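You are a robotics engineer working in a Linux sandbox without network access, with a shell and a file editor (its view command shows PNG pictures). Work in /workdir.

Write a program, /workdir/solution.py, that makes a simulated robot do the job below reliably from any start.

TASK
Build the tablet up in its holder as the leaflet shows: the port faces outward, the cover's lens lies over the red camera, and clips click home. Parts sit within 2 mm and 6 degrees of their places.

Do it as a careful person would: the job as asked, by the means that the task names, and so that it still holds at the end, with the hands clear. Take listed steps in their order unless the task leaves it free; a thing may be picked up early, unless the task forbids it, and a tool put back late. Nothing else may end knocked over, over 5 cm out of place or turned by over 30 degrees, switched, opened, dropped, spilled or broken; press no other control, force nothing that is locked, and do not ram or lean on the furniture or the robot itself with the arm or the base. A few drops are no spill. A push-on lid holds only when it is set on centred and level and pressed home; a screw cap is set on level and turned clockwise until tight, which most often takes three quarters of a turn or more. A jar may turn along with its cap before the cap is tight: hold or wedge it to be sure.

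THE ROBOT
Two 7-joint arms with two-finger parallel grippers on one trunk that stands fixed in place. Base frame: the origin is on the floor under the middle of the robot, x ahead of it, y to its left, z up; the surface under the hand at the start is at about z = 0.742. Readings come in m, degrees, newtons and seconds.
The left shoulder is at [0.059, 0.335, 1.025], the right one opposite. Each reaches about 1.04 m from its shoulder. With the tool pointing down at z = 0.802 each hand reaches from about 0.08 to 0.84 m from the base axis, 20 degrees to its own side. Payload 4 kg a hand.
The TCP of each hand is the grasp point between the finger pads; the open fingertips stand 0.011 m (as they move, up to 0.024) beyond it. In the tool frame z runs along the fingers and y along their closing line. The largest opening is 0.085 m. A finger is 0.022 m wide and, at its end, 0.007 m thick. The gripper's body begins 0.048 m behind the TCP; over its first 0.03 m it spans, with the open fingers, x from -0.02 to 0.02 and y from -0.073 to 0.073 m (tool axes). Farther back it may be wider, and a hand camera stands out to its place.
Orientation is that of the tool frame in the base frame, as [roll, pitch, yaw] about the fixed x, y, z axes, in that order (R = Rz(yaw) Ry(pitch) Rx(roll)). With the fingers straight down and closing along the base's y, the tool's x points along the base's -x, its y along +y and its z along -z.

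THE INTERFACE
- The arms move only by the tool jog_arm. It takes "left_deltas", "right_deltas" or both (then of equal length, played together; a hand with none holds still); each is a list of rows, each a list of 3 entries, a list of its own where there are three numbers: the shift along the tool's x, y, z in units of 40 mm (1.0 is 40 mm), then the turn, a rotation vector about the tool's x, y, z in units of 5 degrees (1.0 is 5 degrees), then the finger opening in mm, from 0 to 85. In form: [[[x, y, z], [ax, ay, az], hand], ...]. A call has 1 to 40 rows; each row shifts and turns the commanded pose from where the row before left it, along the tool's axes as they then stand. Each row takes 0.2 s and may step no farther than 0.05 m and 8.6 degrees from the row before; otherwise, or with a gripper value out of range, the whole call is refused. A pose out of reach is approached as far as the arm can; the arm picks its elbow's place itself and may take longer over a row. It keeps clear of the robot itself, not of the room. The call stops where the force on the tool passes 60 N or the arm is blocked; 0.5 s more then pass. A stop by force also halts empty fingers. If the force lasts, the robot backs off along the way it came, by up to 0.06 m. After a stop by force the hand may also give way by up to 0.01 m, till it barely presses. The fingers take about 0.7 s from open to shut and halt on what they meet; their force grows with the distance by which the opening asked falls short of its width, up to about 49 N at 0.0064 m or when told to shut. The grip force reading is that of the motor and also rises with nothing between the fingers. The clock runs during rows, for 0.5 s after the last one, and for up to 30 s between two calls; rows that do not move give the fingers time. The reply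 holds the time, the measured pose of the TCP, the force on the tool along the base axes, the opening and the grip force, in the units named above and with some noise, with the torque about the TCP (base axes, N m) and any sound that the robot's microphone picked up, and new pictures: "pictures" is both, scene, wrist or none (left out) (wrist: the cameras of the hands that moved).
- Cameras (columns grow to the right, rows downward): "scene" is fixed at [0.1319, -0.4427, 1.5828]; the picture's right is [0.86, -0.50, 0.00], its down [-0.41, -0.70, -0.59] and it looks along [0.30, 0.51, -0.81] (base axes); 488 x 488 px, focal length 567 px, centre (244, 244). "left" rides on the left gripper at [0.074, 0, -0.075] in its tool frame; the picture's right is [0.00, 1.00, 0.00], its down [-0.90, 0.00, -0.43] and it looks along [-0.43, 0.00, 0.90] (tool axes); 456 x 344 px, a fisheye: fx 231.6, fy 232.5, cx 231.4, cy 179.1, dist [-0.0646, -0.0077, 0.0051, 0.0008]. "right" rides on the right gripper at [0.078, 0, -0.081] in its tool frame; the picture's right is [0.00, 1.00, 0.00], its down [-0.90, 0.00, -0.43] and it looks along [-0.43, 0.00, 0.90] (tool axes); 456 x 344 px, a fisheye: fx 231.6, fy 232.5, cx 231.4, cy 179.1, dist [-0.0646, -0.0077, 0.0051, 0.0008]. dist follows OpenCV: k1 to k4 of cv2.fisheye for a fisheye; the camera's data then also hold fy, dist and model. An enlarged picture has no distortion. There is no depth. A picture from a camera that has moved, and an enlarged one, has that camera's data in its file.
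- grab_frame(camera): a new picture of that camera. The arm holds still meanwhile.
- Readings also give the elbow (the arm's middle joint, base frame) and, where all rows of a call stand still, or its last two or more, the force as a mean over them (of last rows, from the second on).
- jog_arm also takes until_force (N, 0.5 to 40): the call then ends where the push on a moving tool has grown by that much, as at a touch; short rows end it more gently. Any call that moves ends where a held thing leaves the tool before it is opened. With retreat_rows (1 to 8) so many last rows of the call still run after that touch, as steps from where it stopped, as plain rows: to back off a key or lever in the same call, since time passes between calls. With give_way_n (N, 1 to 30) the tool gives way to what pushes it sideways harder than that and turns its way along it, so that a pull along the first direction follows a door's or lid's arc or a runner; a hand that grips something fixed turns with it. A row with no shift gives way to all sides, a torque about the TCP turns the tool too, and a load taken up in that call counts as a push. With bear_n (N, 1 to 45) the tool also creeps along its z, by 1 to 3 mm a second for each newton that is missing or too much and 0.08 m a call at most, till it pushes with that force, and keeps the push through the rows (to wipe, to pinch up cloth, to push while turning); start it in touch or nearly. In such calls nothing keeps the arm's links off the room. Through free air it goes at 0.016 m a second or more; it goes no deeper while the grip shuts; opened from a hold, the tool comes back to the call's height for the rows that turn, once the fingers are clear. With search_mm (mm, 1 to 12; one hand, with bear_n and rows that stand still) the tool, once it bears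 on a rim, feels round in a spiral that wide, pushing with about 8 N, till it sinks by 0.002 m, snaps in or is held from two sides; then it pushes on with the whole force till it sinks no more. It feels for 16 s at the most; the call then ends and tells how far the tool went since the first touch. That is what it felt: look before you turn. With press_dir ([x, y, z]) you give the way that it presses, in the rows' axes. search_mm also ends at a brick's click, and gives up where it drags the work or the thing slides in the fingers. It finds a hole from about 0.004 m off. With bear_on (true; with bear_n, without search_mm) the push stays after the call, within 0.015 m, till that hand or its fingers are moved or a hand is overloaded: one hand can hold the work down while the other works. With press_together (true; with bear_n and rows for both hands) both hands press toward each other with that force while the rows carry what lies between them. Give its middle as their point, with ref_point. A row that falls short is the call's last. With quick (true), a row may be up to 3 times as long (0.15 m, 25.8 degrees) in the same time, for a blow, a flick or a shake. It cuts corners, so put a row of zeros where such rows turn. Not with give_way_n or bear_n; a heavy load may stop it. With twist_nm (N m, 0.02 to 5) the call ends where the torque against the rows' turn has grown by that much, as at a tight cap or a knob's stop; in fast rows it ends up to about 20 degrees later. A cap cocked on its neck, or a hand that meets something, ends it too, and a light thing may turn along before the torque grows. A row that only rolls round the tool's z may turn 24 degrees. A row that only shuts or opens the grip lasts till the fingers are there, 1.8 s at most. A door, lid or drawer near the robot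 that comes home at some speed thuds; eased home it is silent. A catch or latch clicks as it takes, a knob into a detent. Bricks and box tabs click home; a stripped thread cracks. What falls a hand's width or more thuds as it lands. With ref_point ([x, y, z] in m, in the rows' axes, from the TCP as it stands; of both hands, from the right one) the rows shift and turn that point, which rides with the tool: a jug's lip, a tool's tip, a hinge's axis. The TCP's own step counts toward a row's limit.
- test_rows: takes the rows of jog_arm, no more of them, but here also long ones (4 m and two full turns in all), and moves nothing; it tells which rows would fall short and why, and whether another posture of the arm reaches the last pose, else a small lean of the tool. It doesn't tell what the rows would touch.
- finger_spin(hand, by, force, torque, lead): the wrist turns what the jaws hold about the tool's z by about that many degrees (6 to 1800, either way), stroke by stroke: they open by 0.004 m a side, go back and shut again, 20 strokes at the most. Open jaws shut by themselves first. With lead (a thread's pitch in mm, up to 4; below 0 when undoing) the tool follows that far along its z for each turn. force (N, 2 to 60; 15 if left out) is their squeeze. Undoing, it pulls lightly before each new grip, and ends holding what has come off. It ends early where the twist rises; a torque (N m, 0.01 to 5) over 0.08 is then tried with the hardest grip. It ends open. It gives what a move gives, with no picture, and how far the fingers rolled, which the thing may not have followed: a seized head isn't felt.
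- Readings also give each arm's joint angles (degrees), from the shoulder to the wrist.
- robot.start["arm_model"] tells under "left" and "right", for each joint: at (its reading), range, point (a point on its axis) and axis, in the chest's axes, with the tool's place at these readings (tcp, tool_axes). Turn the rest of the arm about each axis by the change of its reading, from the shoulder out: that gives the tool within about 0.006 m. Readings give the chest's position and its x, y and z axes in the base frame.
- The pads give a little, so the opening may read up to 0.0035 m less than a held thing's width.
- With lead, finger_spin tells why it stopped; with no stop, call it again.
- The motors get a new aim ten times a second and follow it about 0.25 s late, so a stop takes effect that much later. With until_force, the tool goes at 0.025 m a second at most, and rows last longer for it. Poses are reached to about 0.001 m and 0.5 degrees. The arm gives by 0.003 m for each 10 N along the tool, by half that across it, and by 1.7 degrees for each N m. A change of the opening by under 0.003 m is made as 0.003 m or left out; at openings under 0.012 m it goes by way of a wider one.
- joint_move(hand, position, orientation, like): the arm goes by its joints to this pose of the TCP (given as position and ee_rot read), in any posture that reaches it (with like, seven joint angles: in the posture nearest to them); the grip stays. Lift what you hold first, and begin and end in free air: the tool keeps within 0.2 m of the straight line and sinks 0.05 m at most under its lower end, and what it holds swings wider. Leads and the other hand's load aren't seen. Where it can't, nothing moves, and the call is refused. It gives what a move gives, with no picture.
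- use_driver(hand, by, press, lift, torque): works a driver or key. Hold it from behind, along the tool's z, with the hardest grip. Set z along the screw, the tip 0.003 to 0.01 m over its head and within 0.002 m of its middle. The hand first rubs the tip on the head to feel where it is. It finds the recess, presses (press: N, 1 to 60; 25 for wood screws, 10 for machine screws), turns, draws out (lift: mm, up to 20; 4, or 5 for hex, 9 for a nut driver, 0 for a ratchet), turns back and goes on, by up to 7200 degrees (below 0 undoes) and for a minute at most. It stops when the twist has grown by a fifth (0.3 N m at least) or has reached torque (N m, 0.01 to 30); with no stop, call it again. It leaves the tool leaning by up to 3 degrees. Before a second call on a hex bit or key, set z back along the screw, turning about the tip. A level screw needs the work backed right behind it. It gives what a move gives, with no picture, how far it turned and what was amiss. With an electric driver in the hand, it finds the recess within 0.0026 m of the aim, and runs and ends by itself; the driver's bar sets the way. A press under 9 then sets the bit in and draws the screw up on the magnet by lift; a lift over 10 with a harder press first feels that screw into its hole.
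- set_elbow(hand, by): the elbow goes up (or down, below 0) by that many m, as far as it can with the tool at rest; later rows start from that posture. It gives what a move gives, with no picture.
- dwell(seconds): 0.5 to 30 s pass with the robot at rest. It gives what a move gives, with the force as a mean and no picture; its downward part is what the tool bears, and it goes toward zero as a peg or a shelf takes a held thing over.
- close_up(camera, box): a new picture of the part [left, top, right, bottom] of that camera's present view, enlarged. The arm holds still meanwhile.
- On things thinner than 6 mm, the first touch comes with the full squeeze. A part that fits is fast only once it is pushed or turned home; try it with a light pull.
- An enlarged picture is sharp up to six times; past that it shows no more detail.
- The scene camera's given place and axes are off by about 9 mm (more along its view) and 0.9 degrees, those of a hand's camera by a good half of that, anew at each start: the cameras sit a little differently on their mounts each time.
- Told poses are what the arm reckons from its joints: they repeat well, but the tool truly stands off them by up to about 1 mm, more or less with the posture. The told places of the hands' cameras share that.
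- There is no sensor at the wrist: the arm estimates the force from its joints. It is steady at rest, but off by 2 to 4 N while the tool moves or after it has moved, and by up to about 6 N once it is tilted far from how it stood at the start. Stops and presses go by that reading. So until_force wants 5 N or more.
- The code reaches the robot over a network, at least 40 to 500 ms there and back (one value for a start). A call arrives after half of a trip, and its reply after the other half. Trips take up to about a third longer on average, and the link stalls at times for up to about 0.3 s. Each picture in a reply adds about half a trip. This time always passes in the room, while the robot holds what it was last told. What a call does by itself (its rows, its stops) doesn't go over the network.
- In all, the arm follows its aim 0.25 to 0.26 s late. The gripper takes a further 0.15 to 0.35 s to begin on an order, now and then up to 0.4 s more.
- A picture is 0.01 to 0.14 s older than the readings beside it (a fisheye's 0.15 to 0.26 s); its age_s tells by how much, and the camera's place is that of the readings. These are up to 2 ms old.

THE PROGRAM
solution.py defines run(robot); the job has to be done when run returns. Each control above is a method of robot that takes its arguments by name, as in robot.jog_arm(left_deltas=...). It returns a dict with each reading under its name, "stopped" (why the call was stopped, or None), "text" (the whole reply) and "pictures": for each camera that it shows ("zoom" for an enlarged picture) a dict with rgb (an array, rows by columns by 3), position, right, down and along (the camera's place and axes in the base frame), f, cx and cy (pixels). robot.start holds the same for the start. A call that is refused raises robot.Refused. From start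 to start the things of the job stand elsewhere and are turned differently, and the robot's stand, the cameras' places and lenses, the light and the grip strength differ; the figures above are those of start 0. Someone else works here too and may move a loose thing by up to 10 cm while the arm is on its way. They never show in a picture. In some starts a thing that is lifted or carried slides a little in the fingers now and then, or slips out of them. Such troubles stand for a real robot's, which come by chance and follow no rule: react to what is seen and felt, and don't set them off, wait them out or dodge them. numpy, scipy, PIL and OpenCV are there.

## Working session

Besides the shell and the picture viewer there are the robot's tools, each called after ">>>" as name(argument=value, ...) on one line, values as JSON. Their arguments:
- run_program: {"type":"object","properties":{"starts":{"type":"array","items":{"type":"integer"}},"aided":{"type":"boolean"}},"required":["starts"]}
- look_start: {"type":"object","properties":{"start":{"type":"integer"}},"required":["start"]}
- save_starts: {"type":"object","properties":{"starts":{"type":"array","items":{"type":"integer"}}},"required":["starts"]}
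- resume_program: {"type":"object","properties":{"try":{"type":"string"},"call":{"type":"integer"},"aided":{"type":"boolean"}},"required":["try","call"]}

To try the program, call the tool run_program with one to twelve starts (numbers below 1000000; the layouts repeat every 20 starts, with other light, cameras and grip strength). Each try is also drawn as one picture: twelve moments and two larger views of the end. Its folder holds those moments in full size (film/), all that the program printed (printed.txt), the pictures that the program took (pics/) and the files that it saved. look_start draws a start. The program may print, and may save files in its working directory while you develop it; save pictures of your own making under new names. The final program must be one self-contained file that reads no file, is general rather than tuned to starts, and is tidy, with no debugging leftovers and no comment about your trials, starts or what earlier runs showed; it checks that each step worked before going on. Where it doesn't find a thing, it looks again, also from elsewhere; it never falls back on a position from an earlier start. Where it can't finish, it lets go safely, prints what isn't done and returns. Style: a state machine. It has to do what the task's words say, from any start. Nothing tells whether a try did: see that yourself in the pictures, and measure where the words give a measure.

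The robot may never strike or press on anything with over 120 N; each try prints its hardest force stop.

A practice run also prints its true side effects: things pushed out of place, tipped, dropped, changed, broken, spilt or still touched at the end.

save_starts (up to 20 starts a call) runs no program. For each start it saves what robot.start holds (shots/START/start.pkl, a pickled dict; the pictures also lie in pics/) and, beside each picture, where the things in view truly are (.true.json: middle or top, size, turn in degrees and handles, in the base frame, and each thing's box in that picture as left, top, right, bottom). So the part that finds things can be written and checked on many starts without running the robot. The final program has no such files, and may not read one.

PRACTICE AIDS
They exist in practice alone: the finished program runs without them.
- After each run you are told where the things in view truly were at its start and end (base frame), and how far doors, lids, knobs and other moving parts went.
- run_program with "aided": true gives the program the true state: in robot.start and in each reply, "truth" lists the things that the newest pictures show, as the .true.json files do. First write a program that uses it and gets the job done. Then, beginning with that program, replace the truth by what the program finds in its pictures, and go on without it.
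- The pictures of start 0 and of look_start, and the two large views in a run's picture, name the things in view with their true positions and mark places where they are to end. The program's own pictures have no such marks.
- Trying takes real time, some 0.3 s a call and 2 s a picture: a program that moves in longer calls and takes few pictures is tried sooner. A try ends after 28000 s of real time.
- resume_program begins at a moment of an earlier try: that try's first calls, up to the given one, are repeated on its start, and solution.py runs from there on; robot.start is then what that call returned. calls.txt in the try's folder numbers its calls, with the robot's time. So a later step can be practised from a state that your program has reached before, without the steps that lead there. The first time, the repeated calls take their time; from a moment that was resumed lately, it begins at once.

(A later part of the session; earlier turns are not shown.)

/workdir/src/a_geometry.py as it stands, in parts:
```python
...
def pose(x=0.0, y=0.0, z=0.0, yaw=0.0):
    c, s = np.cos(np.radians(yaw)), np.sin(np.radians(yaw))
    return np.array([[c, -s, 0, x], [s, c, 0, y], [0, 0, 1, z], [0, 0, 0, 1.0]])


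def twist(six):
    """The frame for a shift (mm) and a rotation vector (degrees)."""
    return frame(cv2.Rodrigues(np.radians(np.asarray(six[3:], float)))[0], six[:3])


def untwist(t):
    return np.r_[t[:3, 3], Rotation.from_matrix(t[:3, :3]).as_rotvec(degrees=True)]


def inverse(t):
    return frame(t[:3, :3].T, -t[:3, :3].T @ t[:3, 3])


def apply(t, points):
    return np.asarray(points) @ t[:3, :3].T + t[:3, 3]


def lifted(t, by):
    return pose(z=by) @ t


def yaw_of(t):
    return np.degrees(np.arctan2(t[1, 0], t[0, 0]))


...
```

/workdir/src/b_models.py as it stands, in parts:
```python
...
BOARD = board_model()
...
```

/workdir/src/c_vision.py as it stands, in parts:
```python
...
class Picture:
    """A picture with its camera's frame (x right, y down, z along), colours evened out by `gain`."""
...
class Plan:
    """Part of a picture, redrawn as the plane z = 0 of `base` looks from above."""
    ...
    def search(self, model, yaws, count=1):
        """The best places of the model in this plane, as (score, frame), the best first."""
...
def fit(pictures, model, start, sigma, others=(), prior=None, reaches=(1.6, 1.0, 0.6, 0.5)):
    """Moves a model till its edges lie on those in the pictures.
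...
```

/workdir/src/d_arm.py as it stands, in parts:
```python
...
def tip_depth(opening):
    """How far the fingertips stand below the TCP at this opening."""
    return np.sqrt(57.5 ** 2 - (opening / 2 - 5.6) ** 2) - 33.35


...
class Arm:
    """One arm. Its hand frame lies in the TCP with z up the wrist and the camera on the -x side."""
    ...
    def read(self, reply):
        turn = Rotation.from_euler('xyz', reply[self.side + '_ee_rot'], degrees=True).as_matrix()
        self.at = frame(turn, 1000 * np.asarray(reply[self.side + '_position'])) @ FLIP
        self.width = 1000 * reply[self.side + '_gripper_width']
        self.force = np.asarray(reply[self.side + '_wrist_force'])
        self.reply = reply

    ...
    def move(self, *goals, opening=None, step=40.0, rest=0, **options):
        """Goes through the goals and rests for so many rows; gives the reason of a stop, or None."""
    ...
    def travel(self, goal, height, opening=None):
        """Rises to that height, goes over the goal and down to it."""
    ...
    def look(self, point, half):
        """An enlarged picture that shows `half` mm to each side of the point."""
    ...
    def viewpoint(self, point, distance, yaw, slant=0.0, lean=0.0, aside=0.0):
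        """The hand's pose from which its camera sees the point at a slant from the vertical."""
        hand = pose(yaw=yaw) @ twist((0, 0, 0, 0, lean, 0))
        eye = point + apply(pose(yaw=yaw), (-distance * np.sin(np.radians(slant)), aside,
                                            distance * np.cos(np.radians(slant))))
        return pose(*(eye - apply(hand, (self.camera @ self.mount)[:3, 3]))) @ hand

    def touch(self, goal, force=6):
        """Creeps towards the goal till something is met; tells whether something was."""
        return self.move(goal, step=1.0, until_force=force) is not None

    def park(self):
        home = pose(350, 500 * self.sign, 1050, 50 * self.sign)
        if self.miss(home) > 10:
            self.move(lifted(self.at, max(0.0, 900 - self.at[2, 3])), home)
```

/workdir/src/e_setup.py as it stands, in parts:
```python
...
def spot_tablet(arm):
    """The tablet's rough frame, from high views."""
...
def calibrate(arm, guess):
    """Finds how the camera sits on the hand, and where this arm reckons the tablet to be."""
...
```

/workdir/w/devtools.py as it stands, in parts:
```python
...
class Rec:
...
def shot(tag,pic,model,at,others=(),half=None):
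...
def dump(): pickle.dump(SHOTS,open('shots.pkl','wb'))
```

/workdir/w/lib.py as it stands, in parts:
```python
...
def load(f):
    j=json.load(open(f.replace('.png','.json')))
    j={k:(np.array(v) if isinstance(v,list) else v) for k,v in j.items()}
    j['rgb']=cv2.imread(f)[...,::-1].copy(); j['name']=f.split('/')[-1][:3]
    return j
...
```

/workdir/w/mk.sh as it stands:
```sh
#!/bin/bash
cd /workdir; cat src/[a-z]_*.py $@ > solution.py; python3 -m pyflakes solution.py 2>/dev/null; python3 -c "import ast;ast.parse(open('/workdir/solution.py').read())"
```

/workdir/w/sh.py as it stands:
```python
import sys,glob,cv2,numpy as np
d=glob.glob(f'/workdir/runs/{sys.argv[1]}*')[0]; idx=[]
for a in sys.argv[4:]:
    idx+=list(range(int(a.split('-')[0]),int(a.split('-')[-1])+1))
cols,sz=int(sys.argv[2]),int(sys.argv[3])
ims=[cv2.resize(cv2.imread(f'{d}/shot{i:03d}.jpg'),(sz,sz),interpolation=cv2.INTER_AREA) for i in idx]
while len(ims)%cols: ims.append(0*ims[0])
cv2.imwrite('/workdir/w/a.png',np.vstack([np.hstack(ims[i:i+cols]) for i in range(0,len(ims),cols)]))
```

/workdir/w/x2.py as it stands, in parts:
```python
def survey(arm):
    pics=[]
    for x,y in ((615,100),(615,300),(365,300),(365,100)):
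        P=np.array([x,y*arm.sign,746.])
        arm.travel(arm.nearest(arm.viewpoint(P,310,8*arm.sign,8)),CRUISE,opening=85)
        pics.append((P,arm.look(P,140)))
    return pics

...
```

View /workdir/w/a.png

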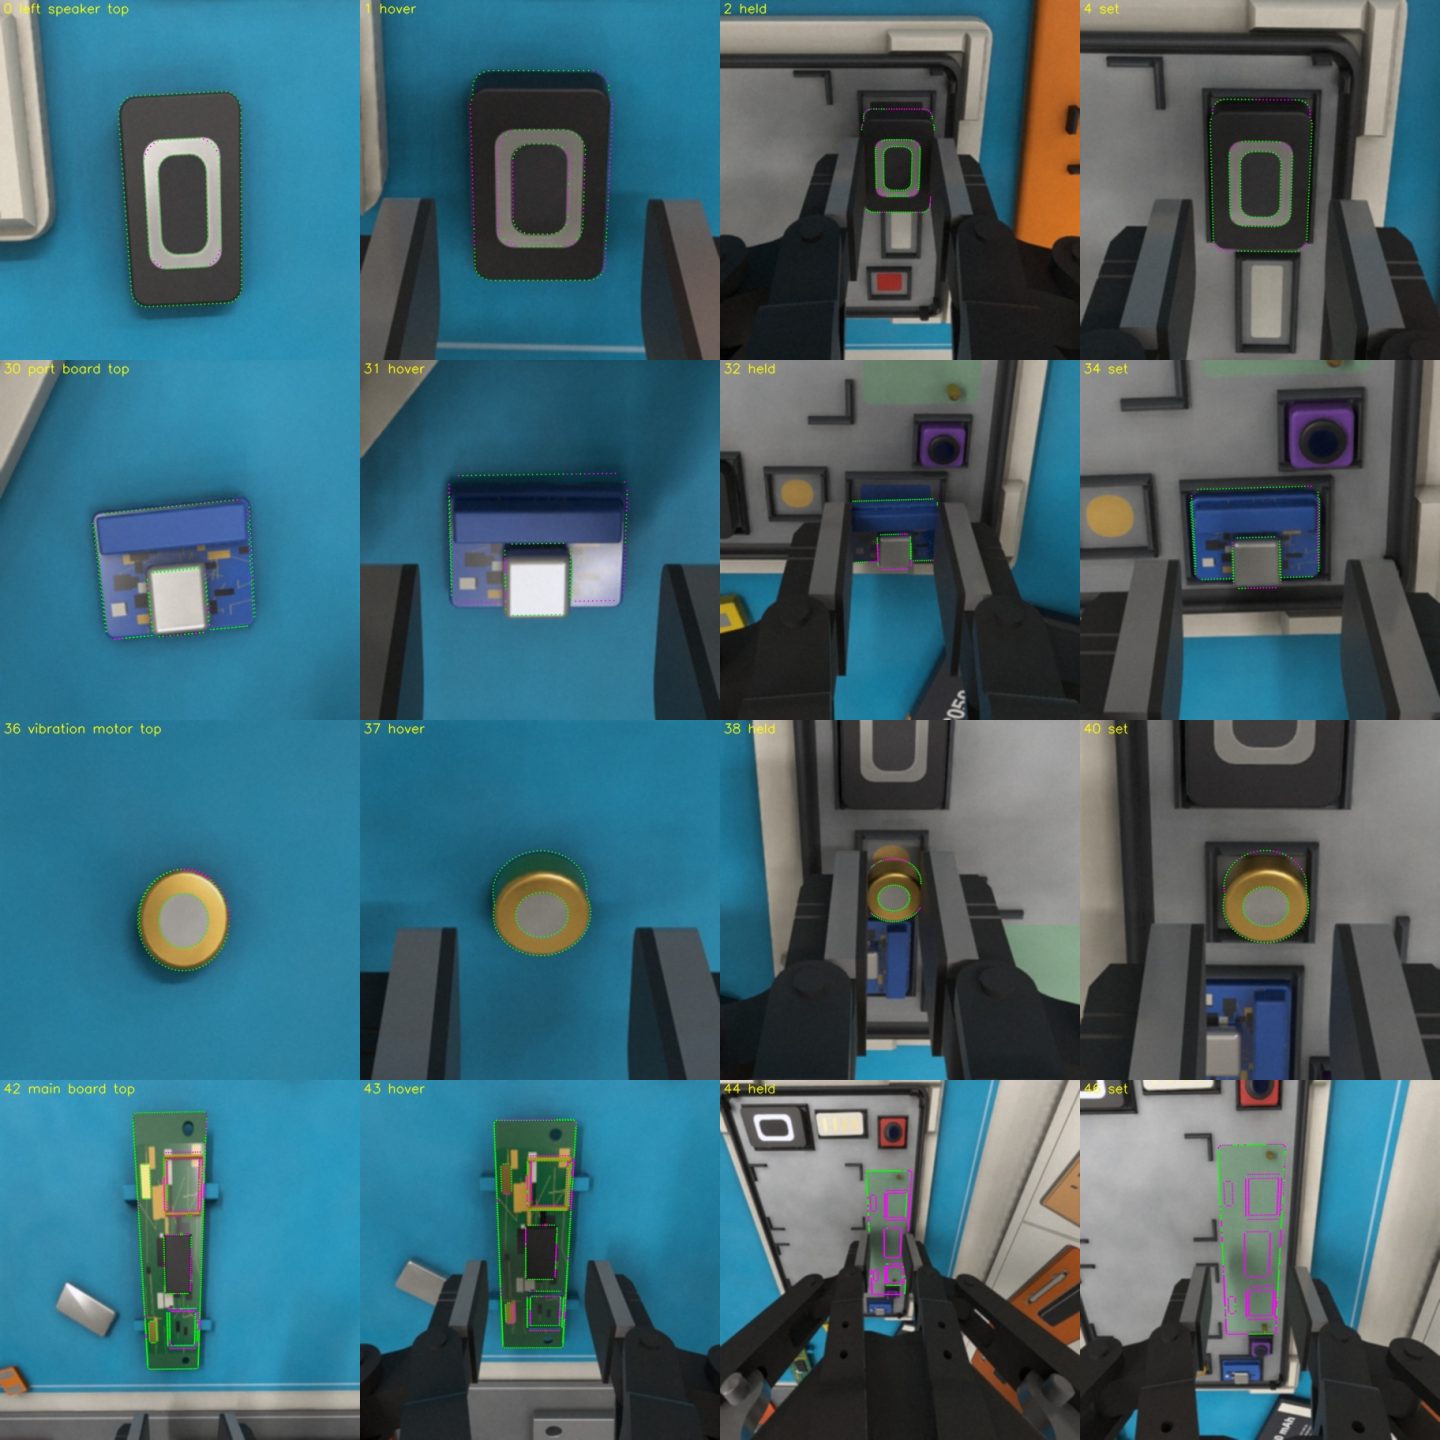

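```bash
cd /workdir; sed -n 54,84p runs/009_start3/calls.txt | cut -c1-110; grep "main board" w/truth.txt | cut -c18- | nl -v0; cat > w/emb.py <<'EOF'
import sys,glob,pickle,numpy as np
S=pickle.load(open(glob.glob(f'/workdir/runs/{sys.argv[1]}*/survey.pkl')[0],'rb'))
print('\nCAL='+repr({h:{k:np.asarray(S[h][k]).tolist() for k in ('mount','gain','tablet','camera')} for h in S}))
print('''
def make_arms(robot):
    arms=[]
    for s in ('left','right'):
        a=Arm.__new__(Arm); a.robot,a.side=robot,s; a.sign=1 if s=='left' else -1; a.shoulder=np.array([59.,335.*a.sign,1025.]); a.read(robot.start); a.opening=a.width
        a.wide=Picture(dict(WIDE[s],rgb=np.zeros((344,456,3)),right=(1,0,0),down=(0,1,0),along=(0,0,1),position=(0,0,0)))
        for k,v in CAL[s].items(): setattr(a,k,np.array(v))
        arms.append(a)
    return arms
def err(arm,goal): return untwist(inverse(goal)@arm.at)
def gf(arm): return arm.reply[arm.side+'_gripper_force']
''')
import json
d=glob.glob(f'/workdir/runs/{sys.argv[1]}*')[0]
print('WIDE='+repr({s:{k:v for k,v in json.load(open(f'{d}/pics/000_{s}.json')).items() if k in ('f','fy','cx','cy','dist','model')} for s in ('left','right')}))
EOF
ls runs/009_start3/pics | head -5; python3 w/emb.py 009 > w/e3.py; tail -1 w/e3.py
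cat > w/x3.py <<'EOF'

def run(robot):
    robot=Rec(robot); L,R=make_arms(robot); a=R
    for w in (0,20,30,40,50,58):
        p=pose(560,-215,742+tip_depth(w),-30)
        a.travel(lifted(p,3),820,opening=w); a.touch(lifted(p,-5)); print('tip',w,a.width,err(a,p)[2],a.force)
        a.move(lifted(p,5))
    B=pose(440,-175,749,-90)
    for h,cmd in ((-4,25),(-2.5,25),(-1.5,25),(-1.5,28.5),(-0.7,28.5),(0,28.5)):
        g=B@pose(0,0,h+tip_depth(30))
        a.travel(lifted(g,12),820,opening=36); a.move(g,step=4,rest=2); e=err(a,g)
        a.move(opening=cmd,rest=6); print('grip',h,cmd,e[:3],err(a,g)[:3],a.width,gf(a),a.force)
        a.move(lifted(a.at,4),rest=3); print('   lifted',a.width,gf(a))
        p=a.look(apply(a.at,(0,0,-24)),25); shot('h %g'%h,p,BOARD,lifted(B,4))
        a.move(lifted(a.at,-4),rest=1); a.move(opening=36,rest=3)
    dump()
EOF
w/mk.sh w/devtools.py w/e3.py w/x3.py
```

```text
54 136.7 s close_up
55 170.1 s jog_arm
56 175.4 s jog_arm
57 177.0 s jog_arm
58 177.2 s close_up
59 179.8 s jog_arm
60 180.1 s close_up
61 181.7 s jog_arm
62 183.5 s jog_arm
63 185.9 s jog_arm
64 188.9 s jog_arm
65 189.2 s close_up
66 190.9 s jog_arm
67 192.2 s jog_arm
68 194.8 s jog_arm
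69 196.8 s jog_arm
70 198.3 s jog_arm
71 198.7 s close_up
72 200.7 s jog_arm
73 202.2 s jog_arm
74 205.1 s jog_arm
75 206.7 s jog_arm
76 208.3 s jog_arm
77 209.8 s jog_arm
78 211.4 s jog_arm
79 213.0 s jog_arm
80 214.3 s jog_arm
81 215.7 s jog_arm
82 217.8 s jog_arm
83 218.1 s close_up
84 222.4 s jog_arm
     0	 [0.463, -0.172, 0.751] [0.11, 0.03, 0.004] -92.0 24 [0.742, 0.76] {}
     1	 [0.519, -0.26, 0.748] [0.11, 0.03, 0.004] -63.0 3 [0.742, 0.753] {}
     2	 [0.54, -0.225, 0.751] [0.11, 0.03, 0.004] -90.0 0 [0.749, 0.753] {}
     3	 [0.44, -0.175, 0.751] [0.11, 0.03, 0.004] -90.0 0 [0.749, 0.753] {}
     4	 [0.393, -0.095, 0.744] [0.11, 0.03, 0.004] -90.0 0 [0.742, 0.746] {}
     5	 [0.54, -0.125, 0.751] [0.11, 0.03, 0.004] -90.0 0 [0.749, 0.753] {}
     6	 [0.383, -0.237, 0.744] [0.11, 0.03, 0.004] -93.0 0 [0.742, 0.746] {}
     7	 [0.44, -0.125, 0.751] [0.11, 0.03, 0.004] -90.0 0 [0.749, 0.753] {}
     8	 [0.54, -0.125, 0.751] [0.11, 0.03, 0.004] -90.0 0 [0.749, 0.753] {}
     9	 [0.353, -0.105, 0.744] [0.11, 0.03, 0.004] -83.0 0 [0.742, 0.746] {}
    10	 [0.533, -0.257, 0.751] [0.11, 0.03, 0.004] -91.0 0 [0.749, 0.753] {}
    11	 [0.396, -0.168, 0.744] [0.11, 0.03, 0.004] -60.0 0 [0.742, 0.746] {}
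    12	 [0.54, -0.125, 0.751] [0.11, 0.03, 0.004] -90.0 0 [0.749, 0.753] {}
    13	 [0.512, -0.193, 0.751] [0.11, 0.03, 0.004] -92.0 0 [0.749, 0.753] {}
    14	 [0.441, -0.106, 0.744] [0.11, 0.03, 0.004] -80.0 0 [0.742, 0.746] {}
    15	 [0.541, -0.247, 0.751] [0.11, 0.03, 0.004] -95.0 0 [0.749, 0.753] {}
    16	 [0.504, -0.227, 0.751] [0.11, 0.03, 0.004] -87.0 0 [0.749, 0.753] {}
    17	 [0.553, -0.094, 0.751] [0.11, 0.03, 0.004] -95.0 0 [0.749, 0.753] {}
    18	 [0.49, -0.175, 0.751] [0.11, 0.03, 0.004] -90.0 0 [0.749, 0.753] {}
    19	 [0.49, -0.175, 0.751] [0.11, 0.03, 0.004] -90.0 0 [0.749, 0.753] {}
000_left.json
000_left.png
000_right.json
000_right.png
000_scene.json
WIDE={'left': {'f': 231.6, 'cx': 231.4, 'cy': 179.1, 'fy': 232.5, 'dist': [-0.0646, -0.0077, 0.0051, 0.0008], 'model': 'fisheye'}, 'right': {'f': 231.6, 'cx': 231.4, 'cy': 179.1, 'fy': 232.5, 'dist': [-0.0646, -0.0077, 0.0051, 0.0008], 'model': 'fisheye'}}
```

>>> run_program(starts=[3], aided=true)

```text
start 3: the program ran to its end; ended at 98 s after 60 calls; force stops 0; side effects: none; picture: runs/010_start3/film.png
truly, at the start (base frame, m): tablet speaker middle [0.375, -0.083, 0.745], turned -110.0 degrees; tablet speaker middle [0.587, 0.178, 0.745], turned -89.0 degrees; antenna block middle [0.292, 0.172, 0.745], turned 11.0 degrees; vibration motor middle [0.374, -0.149, 0.745], turned -88.0 degrees; charging port board middle [0.42, 0.061, 0.745], turned 128.0 degrees; large camera middle [0.351, 0.001, 0.746], turned 147.0 degrees; small camera middle [0.451, -0.092, 0.745], turned -142.0 degrees; tablet main board middle [0.44, -0.175, 0.751], turned -90.0 degrees; tablet battery middle [0.593, -0.127, 0.745], turned 162.0 degrees; tablet battery middle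 [0.688, -0.23, 0.743], turned -96.0 degrees; battery bridge middle [0.337, -0.24, 0.744], turned -164.0 degrees; battery bridge middle [0.302, -0.013, 0.744], turned 42.0 degrees; shield can middle [0.392, -0.197, 0.744], turned 147.0 degrees; card reader middle [0.493, -0.095, 0.744], turned 13.0 degrees; modem module middle [0.262, -0.056, 0.742], turned -10.0 degrees; tablet back cover middle [0.444, 0.229, 0.753], turned 4.0 degrees
truly, at the end (base frame, m): tablet speaker middle [0.375, -0.083, 0.745], turned -110.0 degrees; tablet speaker middle [0.587, 0.178, 0.745], turned -89.0 degrees; antenna block middle [0.292, 0.172, 0.745], turned 11.0 degrees; vibration motor middle [0.374, -0.149, 0.745], turned -88.0 degrees; charging port board middle [0.42, 0.061, 0.745], turned 128.0 degrees; large camera middle [0.351, 0.001, 0.746], turned 147.0 degrees; small camera middle [0.451, -0.092, 0.745], turned -142.0 degrees; tablet main board middle [0.439, -0.174, 0.751], turned -90.0 degrees; tablet battery middle [0.593, -0.127, 0.745], turned 162.0 degrees; tablet battery middle [0.688, -0.23, 0.743], turned -96.0 degrees; battery bridge middle [0.337, -0.24, 0.744], turned -164.0 degrees; battery bridge middle [0.302, -0.013, 0.744], turned 42.0 degrees; shield can middle [0.392, -0.197, 0.744], turned 147.0 degrees; card reader middle [0.493, -0.095, 0.744], turned 13.0 degrees; modem module middle [0.262, -0.056, 0.742], turned -10.0 degrees; tablet back cover middle [0.444, 0.229, 0.753], turned 4.0 degrees
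tip 0 0.0 0.023345371234540835 [-0.2 -2.7 -1. ]
tip 20 20.0 0.11859499366858017 [-0.2 -2.   0.5]
tip 30 30.099999999999998 0.12355114234628672 [ 0.3 -0.4  0. ]
tip 40 40.0 0.2823253584272152 [-0.6 -1.8  0.2]
tip 50 50.0 -0.07845831907638967 [-1.2 -0.9 -0.6]
tip 58 58.0 -0.07323295456967571 [-0.4 -1.1  0.6]
grip -4 25 [ 0.1  -0.1  -0.28] [0.1  0.1  0.02] 30.099999999999998 29.2 [ 1.5 -2.3  0.4]
   lifted 30.099999999999998 28.8
grip -2.5 25 [-0.2   0.   -0.28] [-0.2   0.   -0.18] 30.099999999999998 28.5 [ 0.8 -1.5 -0.5]
   lifted 30.099999999999998 28.6
grip -1.5 25 [-0.2  -0.7  -0.38] [-0.2  -0.5  -0.18] 30.099999999999998 28.9 [ 0.8 -1.2 -1.1]
   lifted 30.099999999999998 29.1
grip -1.5 28.5 [-0.2  -0.4  -0.38] [-0.2  -0.3  -0.18] 30.099999999999998 17.0 [ 1.2 -1.7  0.4]
   lifted 30.099999999999998 17.1
grip -0.7 28.5 [ 0.7  -0.2  -0.08] [ 0.1  -0.6  -0.08] 30.099999999999998 17.3 [ 1.5 -1.6 -1.4]
   lifted 30.099999999999998 18.3
grip 0 28.5 [-0.1   0.5   0.42] [-0.4   0.2   2.22] 28.400000000000002 0.9 [-1.5 -0.8  3.9]
   lifted 28.400000000000002 0.0
```

```bash
cd /workdir; cat > w/x4.py <<'EOF'

def err(arm,goal): return untwist(inverse(goal)@arm.at)
def gf(arm): return arm.reply[arm.side+'_gripper_force']
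def see(a,B,tag):
    a.travel(a.viewpoint(B[:3,3],150,yaw_of(B),5),820,opening=36)
    p=a.look(B[:3,3],66)
    sc,b=Plan(p,lifted(pose(*B[:3,3]),2),80,1.2).search(BOARD,yaw_of(B)+np.arange(-12,13,2))[0]
    b,q=fit([p],BOARD,b,(3,3,.1,.1,.1,5)); shot(tag,p,BOARD,b); print('board',b[:3,3],yaw_of(b),q)
    return pose(*b[:2,3],742,yaw_of(b))
def run(robot):
    robot=Rec(robot); L,a=[Arm(robot,s) for s in ('left','right')]
    L.park(); calibrate(a,spot_tablet(a))
    pickle.dump({h:dict(mount=a.mount,gain=a.gain,tablet=a.tablet,camera=a.camera) for h in ('left','right')},open('survey.pkl','wb'))
    B=see(a,pose(393,-95,742,-90),'flat')
    for n,(x,y) in dict(mat=(0,-30),plate=(33,-12),fence=(31.3,5.5),chip=(0,3),fence2=(-31.3,5.5)).items():
        p=B@pose(x,y,tip_depth(0)); a.travel(lifted(p,6),775,opening=0); a.touch(lifted(p,-3)); print('height',n,err(a,p)[2],a.force); a.move(lifted(p,8))
    for tag,y,x,w,z,pre,cmd in (('edge',0,0,30,0,0,28.5),('edge',0,0,30,0,2,28.5),('edge',0,0,30,0,4,25),('fence',5.5,31.3,16.6,1.6,0,14),('fence',5.5,-31.3,16.6,1.6,1,11)):
        g=B@pose(x,y,z+tip_depth(w))
        a.travel(lifted(g,5),780,opening=w+4); a.touch(lifted(g,-4)); e=err(a,g)
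        if pre: a.move(lifted(a.at,-pre),rest=2)
        a.move(opening=cmd,rest=6); print('grip',tag,pre,cmd,e[:3],err(a,g)[:3],a.width,gf(a),a.force)
        z0=a.at.copy()
        a.move(lifted(a.at,25),step=8,rest=3); print('   lifted',a.width,gf(a))
        a.move(lifted(a.at,40),a.at,rest=3); print('   shaken',a.width,gf(a))
        p=a.look(apply(a.at,(0,0,-24)),50); shot(tag,p,BOARD,a.at@inverse(z0)@B)
        a.move(lifted(z0,1),step=8,rest=1); a.move(opening=w+6,rest=3)
        B=see(a,B,'after')
    dump()
EOF
w/mk.sh w/devtools.py w/x4.py
```

```text
(no output)
```

>>> run_program(starts=[4], aided=true)

```text
start 4: the program ran to its end; ended at 171 s after 90 calls; force stops 0; side effects: none; picture: runs/011_start4/film.png
truly, at the start (base frame, m): tablet speaker middle [0.412, 0.198, 0.745], turned -68.0 degrees; tablet speaker middle [0.342, 0.217, 0.745], turned 142.0 degrees; antenna block middle [0.263, 0.348, 0.743], turned -152.0 degrees; vibration motor middle [0.364, 0.032, 0.745], turned -162.0 degrees; charging port board middle [0.462, -0.054, 0.745], turned -94.0 degrees; large camera middle [0.373, -0.001, 0.746], turned -4.0 degrees; small camera middle [0.305, 0.086, 0.745], turned -113.0 degrees; tablet main board middle [0.393, -0.095, 0.744], turned -90.0 degrees; tablet battery middle [0.324, -0.081, 0.745], turned -1.0 degrees; tablet battery middle [0.54, -0.061, 0.745], turned 95.0 degrees; battery bridge middle [0.265, -0.002, 0.742], turned -109.0 degrees; battery bridge middle [0.423, 0.098, 0.744], turned 140.0 degrees; shield can middle [0.356, 0.149, 0.744], turned -161.0 degrees; card reader middle [0.611, 0.176, 0.744], turned 73.0 degrees; modem module middle [0.284, -0.184, 0.744], turned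 -151.0 degrees; tablet back cover middle [0.512, 0.303, 0.753], turned 0.0 degrees
truly, at the end (base frame, m): tablet speaker middle [0.412, 0.198, 0.745], turned -68.0 degrees; tablet speaker middle [0.342, 0.217, 0.745], turned 142.0 degrees; antenna block middle [0.263, 0.348, 0.743], turned -152.0 degrees; vibration motor middle [0.364, 0.032, 0.745], turned -162.0 degrees; charging port board middle [0.462, -0.054, 0.745], turned -94.0 degrees; large camera middle [0.373, -0.001, 0.746], turned -4.0 degrees; small camera middle [0.305, 0.086, 0.745], turned -113.0 degrees; tablet main board middle [0.393, -0.095, 0.744], turned -89.0 degrees; tablet battery middle [0.324, -0.081, 0.745], turned -1.0 degrees; tablet battery middle [0.54, -0.061, 0.745], turned 95.0 degrees; battery bridge middle [0.265, -0.002, 0.742], turned -109.0 degrees; battery bridge middle [0.423, 0.098, 0.744], turned 140.0 degrees; shield can middle [0.356, 0.149, 0.744], turned -161.0 degrees; card reader middle [0.611, 0.176, 0.744], turned 73.0 degrees; modem module middle [0.284, -0.184, 0.744], turned -151.0 degrees; tablet back cover middle [0.512, 0.303, 0.753], turned 0.0 degrees
board [392.54 -95.49 742.08] -89.95915884090185 0.5603346223660327
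height mat 0.12334537123456357 [ 0.7 -2.4  0.6]
height plate 2.423345371234518 [ 0.2 -1.2 -0.3]
height fence 3.6233453712345636 [-0.2 -1.4  0.6]
height chip 4.223345371234586 [ 2.  -3.  -0.7]
height fence2 3.7233453712344726 [ 0.7 -1.8  0.1]
grip edge 0 28.5 [0.21 0.06 0.92] [0.11 0.26 1.52] 28.8 0.1 [ 0.6 -2.3  0.8]
   lifted 28.8 0.1
   shaken 28.8 0.0
board [393.04 -95.52 742.08] -90.0032669684233 0.5799857943335176
grip edge 2 28.5 [ 0.08 -0.14  1.12] [0.08 0.06 1.22] 28.8 0.1 [ 0.1 -2.7  4.6]
   lifted 28.8 0.0
   shaken 28.8 0.1
board [393.01 -95.79 742.1 ] -89.87969834472551 0.577460342514403
grip edge 4 25 [0.21 0.59 0.82] [-0.09 -0.21  2.72] 22.4 0.0 [-0.1 -2.5  1.9]
   lifted 25.6 0.1
   shaken 25.6 0.0
board [393.39 -95.55 742.06] -89.79854674958439 0.5459711151448189
grip fence 0 14 [-0.23  0.71  0.91] [-0.13  0.51  1.41] 14.4 0.2 [ 0.7 -0.5  1.8]
   lifted 14.4 0.0
   shaken 14.4 0.1
board [393.79 -95.55 742.07] -89.54445322791835 0.5713834740746587
grip fence 1 11 [0.09 0.05 0.51] [-0.11 -0.04  2.11] 10.4 0.2 [ 0.1 -2.   6. ]
   lifted 10.4 0.0
   shaken 10.4 0.0
board [393.27 -95.4  742.08] -89.19191198502888 0.5734354036776892
```

```bash
cd /workdir; python3 w/sh.py 011 3 456 0 1 7; ls runs/011_start4/film
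```

```text
00_0s.png
01_21s.png
02_34s.png
03_52s.png
04_66s.png
05_78s.png
06_97s.png
07_111s.png
08_124s.png
09_141s.png
10_158s.png
11_171s.png
```

View /workdir/w/a.png

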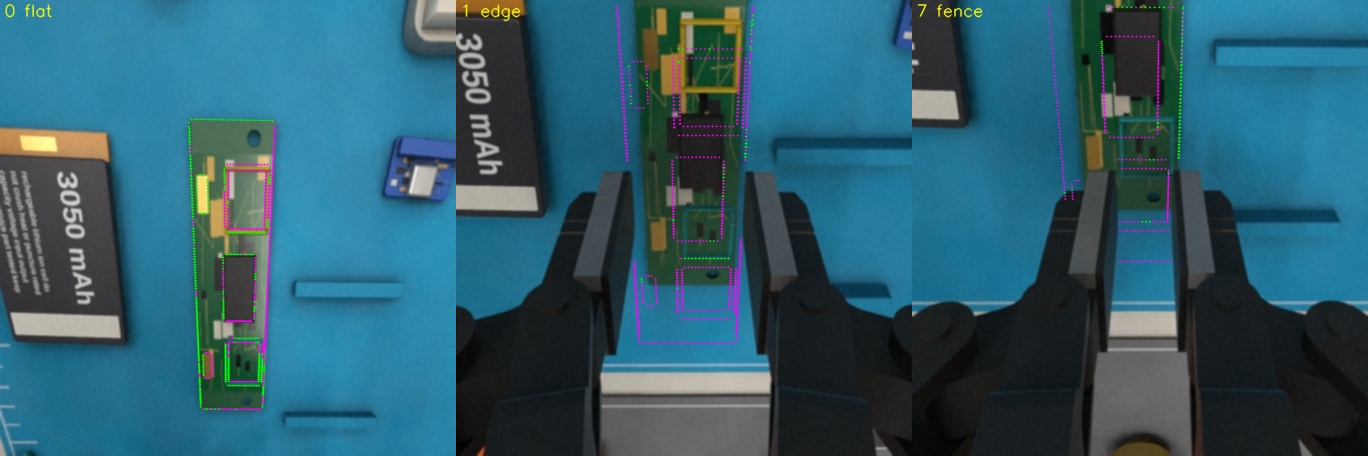

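```bash
cd /workdir; python3 w/emb.py 011 > w/e4.py; cat > w/x4.py <<'EOF'

def see(a,B,tag):
    a.travel(a.viewpoint(B[:3,3],150,yaw_of(B),5),820,opening=36)
    p=a.look(B[:3,3],66)
    sc,b=Plan(p,lifted(pose(*B[:3,3]),2),80,1.2).search(BOARD,yaw_of(B)+np.arange(-12,13,2))[0]
    b,q=fit([p],BOARD,b,(3,3,.1,.1,.1,5)); shot(tag,p,BOARD,b); print('board',b[:3,3],yaw_of(b),q)
    return pose(*b[:2,3],742,yaw_of(b))
def run(robot):
    robot=Rec(robot); L,a=make_arms(robot); L.park()
    B=see(a,pose(393,-95,742,-90),'flat')
    for w in (38,35,32):
        p=B@pose(-14,0,tip_depth(w)); a.travel(lifted(p,4),775,opening=w); a.touch(lifted(p,-3)); print('profile',w,a.width,err(a,p)[:3],a.force); a.move(lifted(p,4))
    for tag,y,x,w,z,pre,cmd,pitch in (('edge',0,-14,30,0,0,28.5,0),('edge',0,-14,30,0,3,28.5,0),('edge',0,-14,30,0,8,26,0),('chip',3,0,13,2,0,11.5,0),('chip',3,0,13,2,5,10,0),('pitch',0,-14,30,0,2,28.5,20)):
        g=B@pose(x,y,z)@twist((0,0,0,0,pitch,0))@pose(0,0,tip_depth(w)); g=lifted(g,11*np.sin(np.radians(abs(pitch))))
        a.travel(lifted(g,5),780,opening=w+4); a.touch(lifted(g,-4)); e=err(a,g)
        if pre: a.move(lifted(a.at,-pre),rest=2); print('   pre',err(a,g)[:3],a.force)
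        a.read(robot.jog_arm(right_deltas=[[[0,0,0],[0,0,0],cmd]]*6)); a.opening=cmd; print('grip',tag,pre,cmd,e[:3],err(a,g)[:3],a.width,gf(a),a.force)
        z0=a.at.copy()
        a.move(lifted(a.at,25+pre),step=4,rest=3); print('   lifted',a.width,gf(a))
        if gf(a)>5:
            a.move(lifted(a.at,40),a.at,rest=3); print('   shaken',a.width,gf(a))
            p=a.look(apply(a.at,(0,0,-24)),50); shot(tag,p,BOARD,a.at@inverse(z0)@B)
            a.move(lifted(z0,1),step=8,rest=1); a.move(opening=w+6,rest=3)
        B=see(a,B,'after')
    dump()
EOF
w/mk.sh w/devtools.py w/e4.py w/x4.py
```

```text
(no output)
```

>>> run_program(starts=[4], aided=true)

```text
start 4: the program crashed; ended at 0 s after 1 calls; force stops 0; side effects: none; picture: runs/012_start4/film.png
truly, at the start (base frame, m): tablet speaker middle [0.412, 0.198, 0.745], turned -68.0 degrees; tablet speaker middle [0.342, 0.217, 0.745], turned 142.0 degrees; antenna block middle [0.263, 0.348, 0.743], turned -152.0 degrees; vibration motor middle [0.364, 0.032, 0.745], turned -162.0 degrees; charging port board middle [0.462, -0.054, 0.745], turned -94.0 degrees; large camera middle [0.373, -0.001, 0.746], turned -4.0 degrees; small camera middle [0.305, 0.086, 0.745], turned -113.0 degrees; tablet main board middle [0.393, -0.095, 0.744], turned -90.0 degrees; tablet battery middle [0.324, -0.081, 0.745], turned -1.0 degrees; tablet battery middle [0.54, -0.061, 0.745], turned 95.0 degrees; battery bridge middle [0.265, -0.002, 0.742], turned -109.0 degrees; battery bridge middle [0.423, 0.098, 0.744], turned 140.0 degrees; shield can middle [0.356, 0.149, 0.744], turned -161.0 degrees; card reader middle [0.611, 0.176, 0.744], turned 73.0 degrees; modem module middle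 [0.284, -0.184, 0.744], turned -151.0 degrees; tablet back cover middle [0.512, 0.303, 0.753], turned 0.0 degrees
truly, at the end (base frame, m): tablet speaker middle [0.412, 0.198, 0.745], turned -68.0 degrees; tablet speaker middle [0.342, 0.217, 0.745], turned 142.0 degrees; antenna block middle [0.263, 0.348, 0.743], turned -152.0 degrees; vibration motor middle [0.364, 0.032, 0.745], turned -162.0 degrees; charging port board middle [0.462, -0.054, 0.745], turned -94.0 degrees; large camera middle [0.373, -0.001, 0.746], turned -4.0 degrees; small camera middle [0.305, 0.086, 0.745], turned -113.0 degrees; tablet main board middle [0.393, -0.095, 0.744], turned -90.0 degrees; tablet battery middle [0.324, -0.081, 0.745], turned -1.0 degrees; tablet battery middle [0.54, -0.061, 0.745], turned 95.0 degrees; battery bridge middle [0.265, -0.002, 0.742], turned -109.0 degrees; battery bridge middle [0.423, 0.098, 0.744], turned 140.0 degrees; shield can middle [0.356, 0.149, 0.744], turned -161.0 degrees; card reader middle [0.611, 0.176, 0.744], turned 73.0 degrees; modem module middle [0.284, -0.184, 0.744], turned -151.0 degrees; tablet back cover middle [0.512, 0.303, 0.753], turned 0.0 degrees
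Traceback (most recent call last):
  File "solution.py", line 771, in run
    robot=Rec(robot); L,a=make_arms(robot); L.park()
                                            ~~~~~~^^
  File "solution.py", line 650, in park
    self.move(lifted(self.at, max(0.0, 900 - self.at[2, 3])), home)
    ~~~~~~~~~^^^^^^^^^^^^^^^^^^^^^^^^^^^^^^^^^^^^^^^^^^^^^^^^^^^^^^
  File "solution.py", line 602, in move
    self.read(self.robot.jog_arm(**{self.side + '_deltas': rows[first:first + 40]}, **options))
              ~~~~~~~~~~~~~~~~~~^^^^^^^^^^^^^^^^^^^^^^^^^^^^^^^^^^^^^^^^^^^^^^^^^^^^^^^^^^^^^^
  File "solution.py", line 728, in g
    r=f(**kw); s.n+=1
Refused: 85.2 is not a number from 0 to 85
```

```bash
cd /workdir; sed -i 's/a.opening=a.width/a.opening=min(85.,a.width)/' w/emb.py w/e4.py w/e3.py; w/mk.sh w/devtools.py w/e4.py w/x4.py
```

```text
(no output)
```

>>> run_program(starts=[4], aided=true)

```text
start 4: the program ran to its end; ended at 109 s after 60 calls; force stops 0; side effects: none; picture: runs/013_start4/film.png
truly, at the start (base frame, m): tablet speaker middle [0.412, 0.198, 0.745], turned -68.0 degrees; tablet speaker middle [0.342, 0.217, 0.745], turned 142.0 degrees; antenna block middle [0.263, 0.348, 0.743], turned -152.0 degrees; vibration motor middle [0.364, 0.032, 0.745], turned -162.0 degrees; charging port board middle [0.462, -0.054, 0.745], turned -94.0 degrees; large camera middle [0.373, -0.001, 0.746], turned -4.0 degrees; small camera middle [0.305, 0.086, 0.745], turned -113.0 degrees; tablet main board middle [0.393, -0.095, 0.744], turned -90.0 degrees; tablet battery middle [0.324, -0.081, 0.745], turned -1.0 degrees; tablet battery middle [0.54, -0.061, 0.745], turned 95.0 degrees; battery bridge middle [0.265, -0.002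, 0.742], turned -109.0 degrees; battery bridge middle [0.423, 0.098, 0.744], turned 140.0 degrees; shield can middle [0.356, 0.149, 0.744], turned -161.0 degrees; card reader middle [0.611, 0.176, 0.744], turned 73.0 degrees; modem module middle [0.284, -0.184, 0.744], turned -151.0 degrees; tablet back cover middle [0.512, 0.303, 0.753], turned 0.0 degrees
truly, at the end (base frame, m): tablet speaker middle [0.412, 0.198, 0.745], turned -68.0 degrees; tablet speaker middle [0.342, 0.217, 0.745], turned 142.0 degrees; antenna block middle [0.263, 0.348, 0.743], turned -152.0 degrees; vibration motor middle [0.364, 0.032, 0.745], turned -162.0 degrees; charging port board middle [0.462, -0.054, 0.745], turned -94.0 degrees; large camera middle [0.373, -0.001, 0.746], turned -4.0 degrees; small camera middle [0.305, 0.086, 0.745], turned -113.0 degrees; tablet main board middle [0.395, -0.096, 0.744], turned -89.0 degrees; tablet battery middle [0.324, -0.081, 0.745], turned -1.0 degrees; tablet battery middle [0.54, -0.061, 0.745], turned 95.0 degrees; battery bridge middle [0.265, -0.002, 0.742], turned -109.0 degrees; battery bridge middle [0.423, 0.098, 0.744], turned 140.0 degrees; shield can middle [0.356, 0.149, 0.744], turned -161.0 degrees; card reader middle [0.611, 0.176, 0.744], turned 73.0 degrees; modem module middle [0.284, -0.184, 0.744], turned -151.0 degrees; tablet back cover middle [0.512, 0.303, 0.753], turned 0.0 degrees
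board [392.66 -95.5  742.07] -89.98201720346644 0.553468550232815
profile 38 34.4 [0.8  0.24 0.43] [-0.5 -3.7  0.9]
profile 35 35.6 [ 0.7  -0.26  0.09] [ 0.2 -1.7  0. ]
profile 32 32.4 [ 0.9  -0.26  0.1 ] [ 1.9 -1.9  1.4]
grip edge 0 28.5 [ 0.1  -0.26 -0.18] [-0.   -0.16  0.22] 30.0 36.0 [ 1.6 -2.2  0. ]
   lifted 30.0 1.9
board [392.43 -95.66 742.07] -89.94918433943074 0.5583616131323496
   pre [-0.26  0.18 -0.28] [-0.4 -3.1  6.4]
grip edge 3 28.5 [-0.26  0.08 -0.18] [-0.56 -0.02  0.12] 30.0 17.4 [-1.1 -2.   6.5]
   lifted 36.4 1.4
board [393.91 -95.58 742.07] -89.5266940777328 0.5475495225317655
   pre [-0.49 -0.99 -0.18] [-2.7 -1.8 17.8]
grip edge 8 26 [-0.38 -0.09  0.12] [-0.58 -0.69  0.02] 30.0 18.6 [-2.9 -2.  18.9]
   lifted 30.0 17.1
   shaken 30.0 17.2
board [393.8  -95.1  742.06] -89.28299493132674 0.5502328150895747
grip chip 0 11.5 [-0.16  0.51  0.56] [-0.26  0.31  0.96] 11.6 1.5 [-0.3 -1.9  1.8]
   lifted 11.2 0.1
board [394.42 -95.19 742.08] -89.36658339653701 0.5680688185620709
   pre [-0.46  0.09 -0.04] [-0.4 -2.7  9.5]
grip chip 5 10 [-0.46  0.09  0.26] [-0.84  1.49  0.26] 15.6 6.3 [ 0.5 -1.4 15.3]
   lifted 10.4 0.1
board [394.83 -94.9  742.08] -88.97818381121147 0.5513377002604372
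   pre [-0.92  0.4  -0.37] [2.3 1.6 4.9]
grip pitch 2 28.5 [-1.02  0.3  -0.4 ] [-0.44 -0.41  0.02] 30.0 17.7 [ 0.  -0.4  5.3]
   lifted 30.0 17.6
   shaken 30.0 17.8
board [394.76 -95.74 742.07] -88.90159791410899 0.5664904111751243
```

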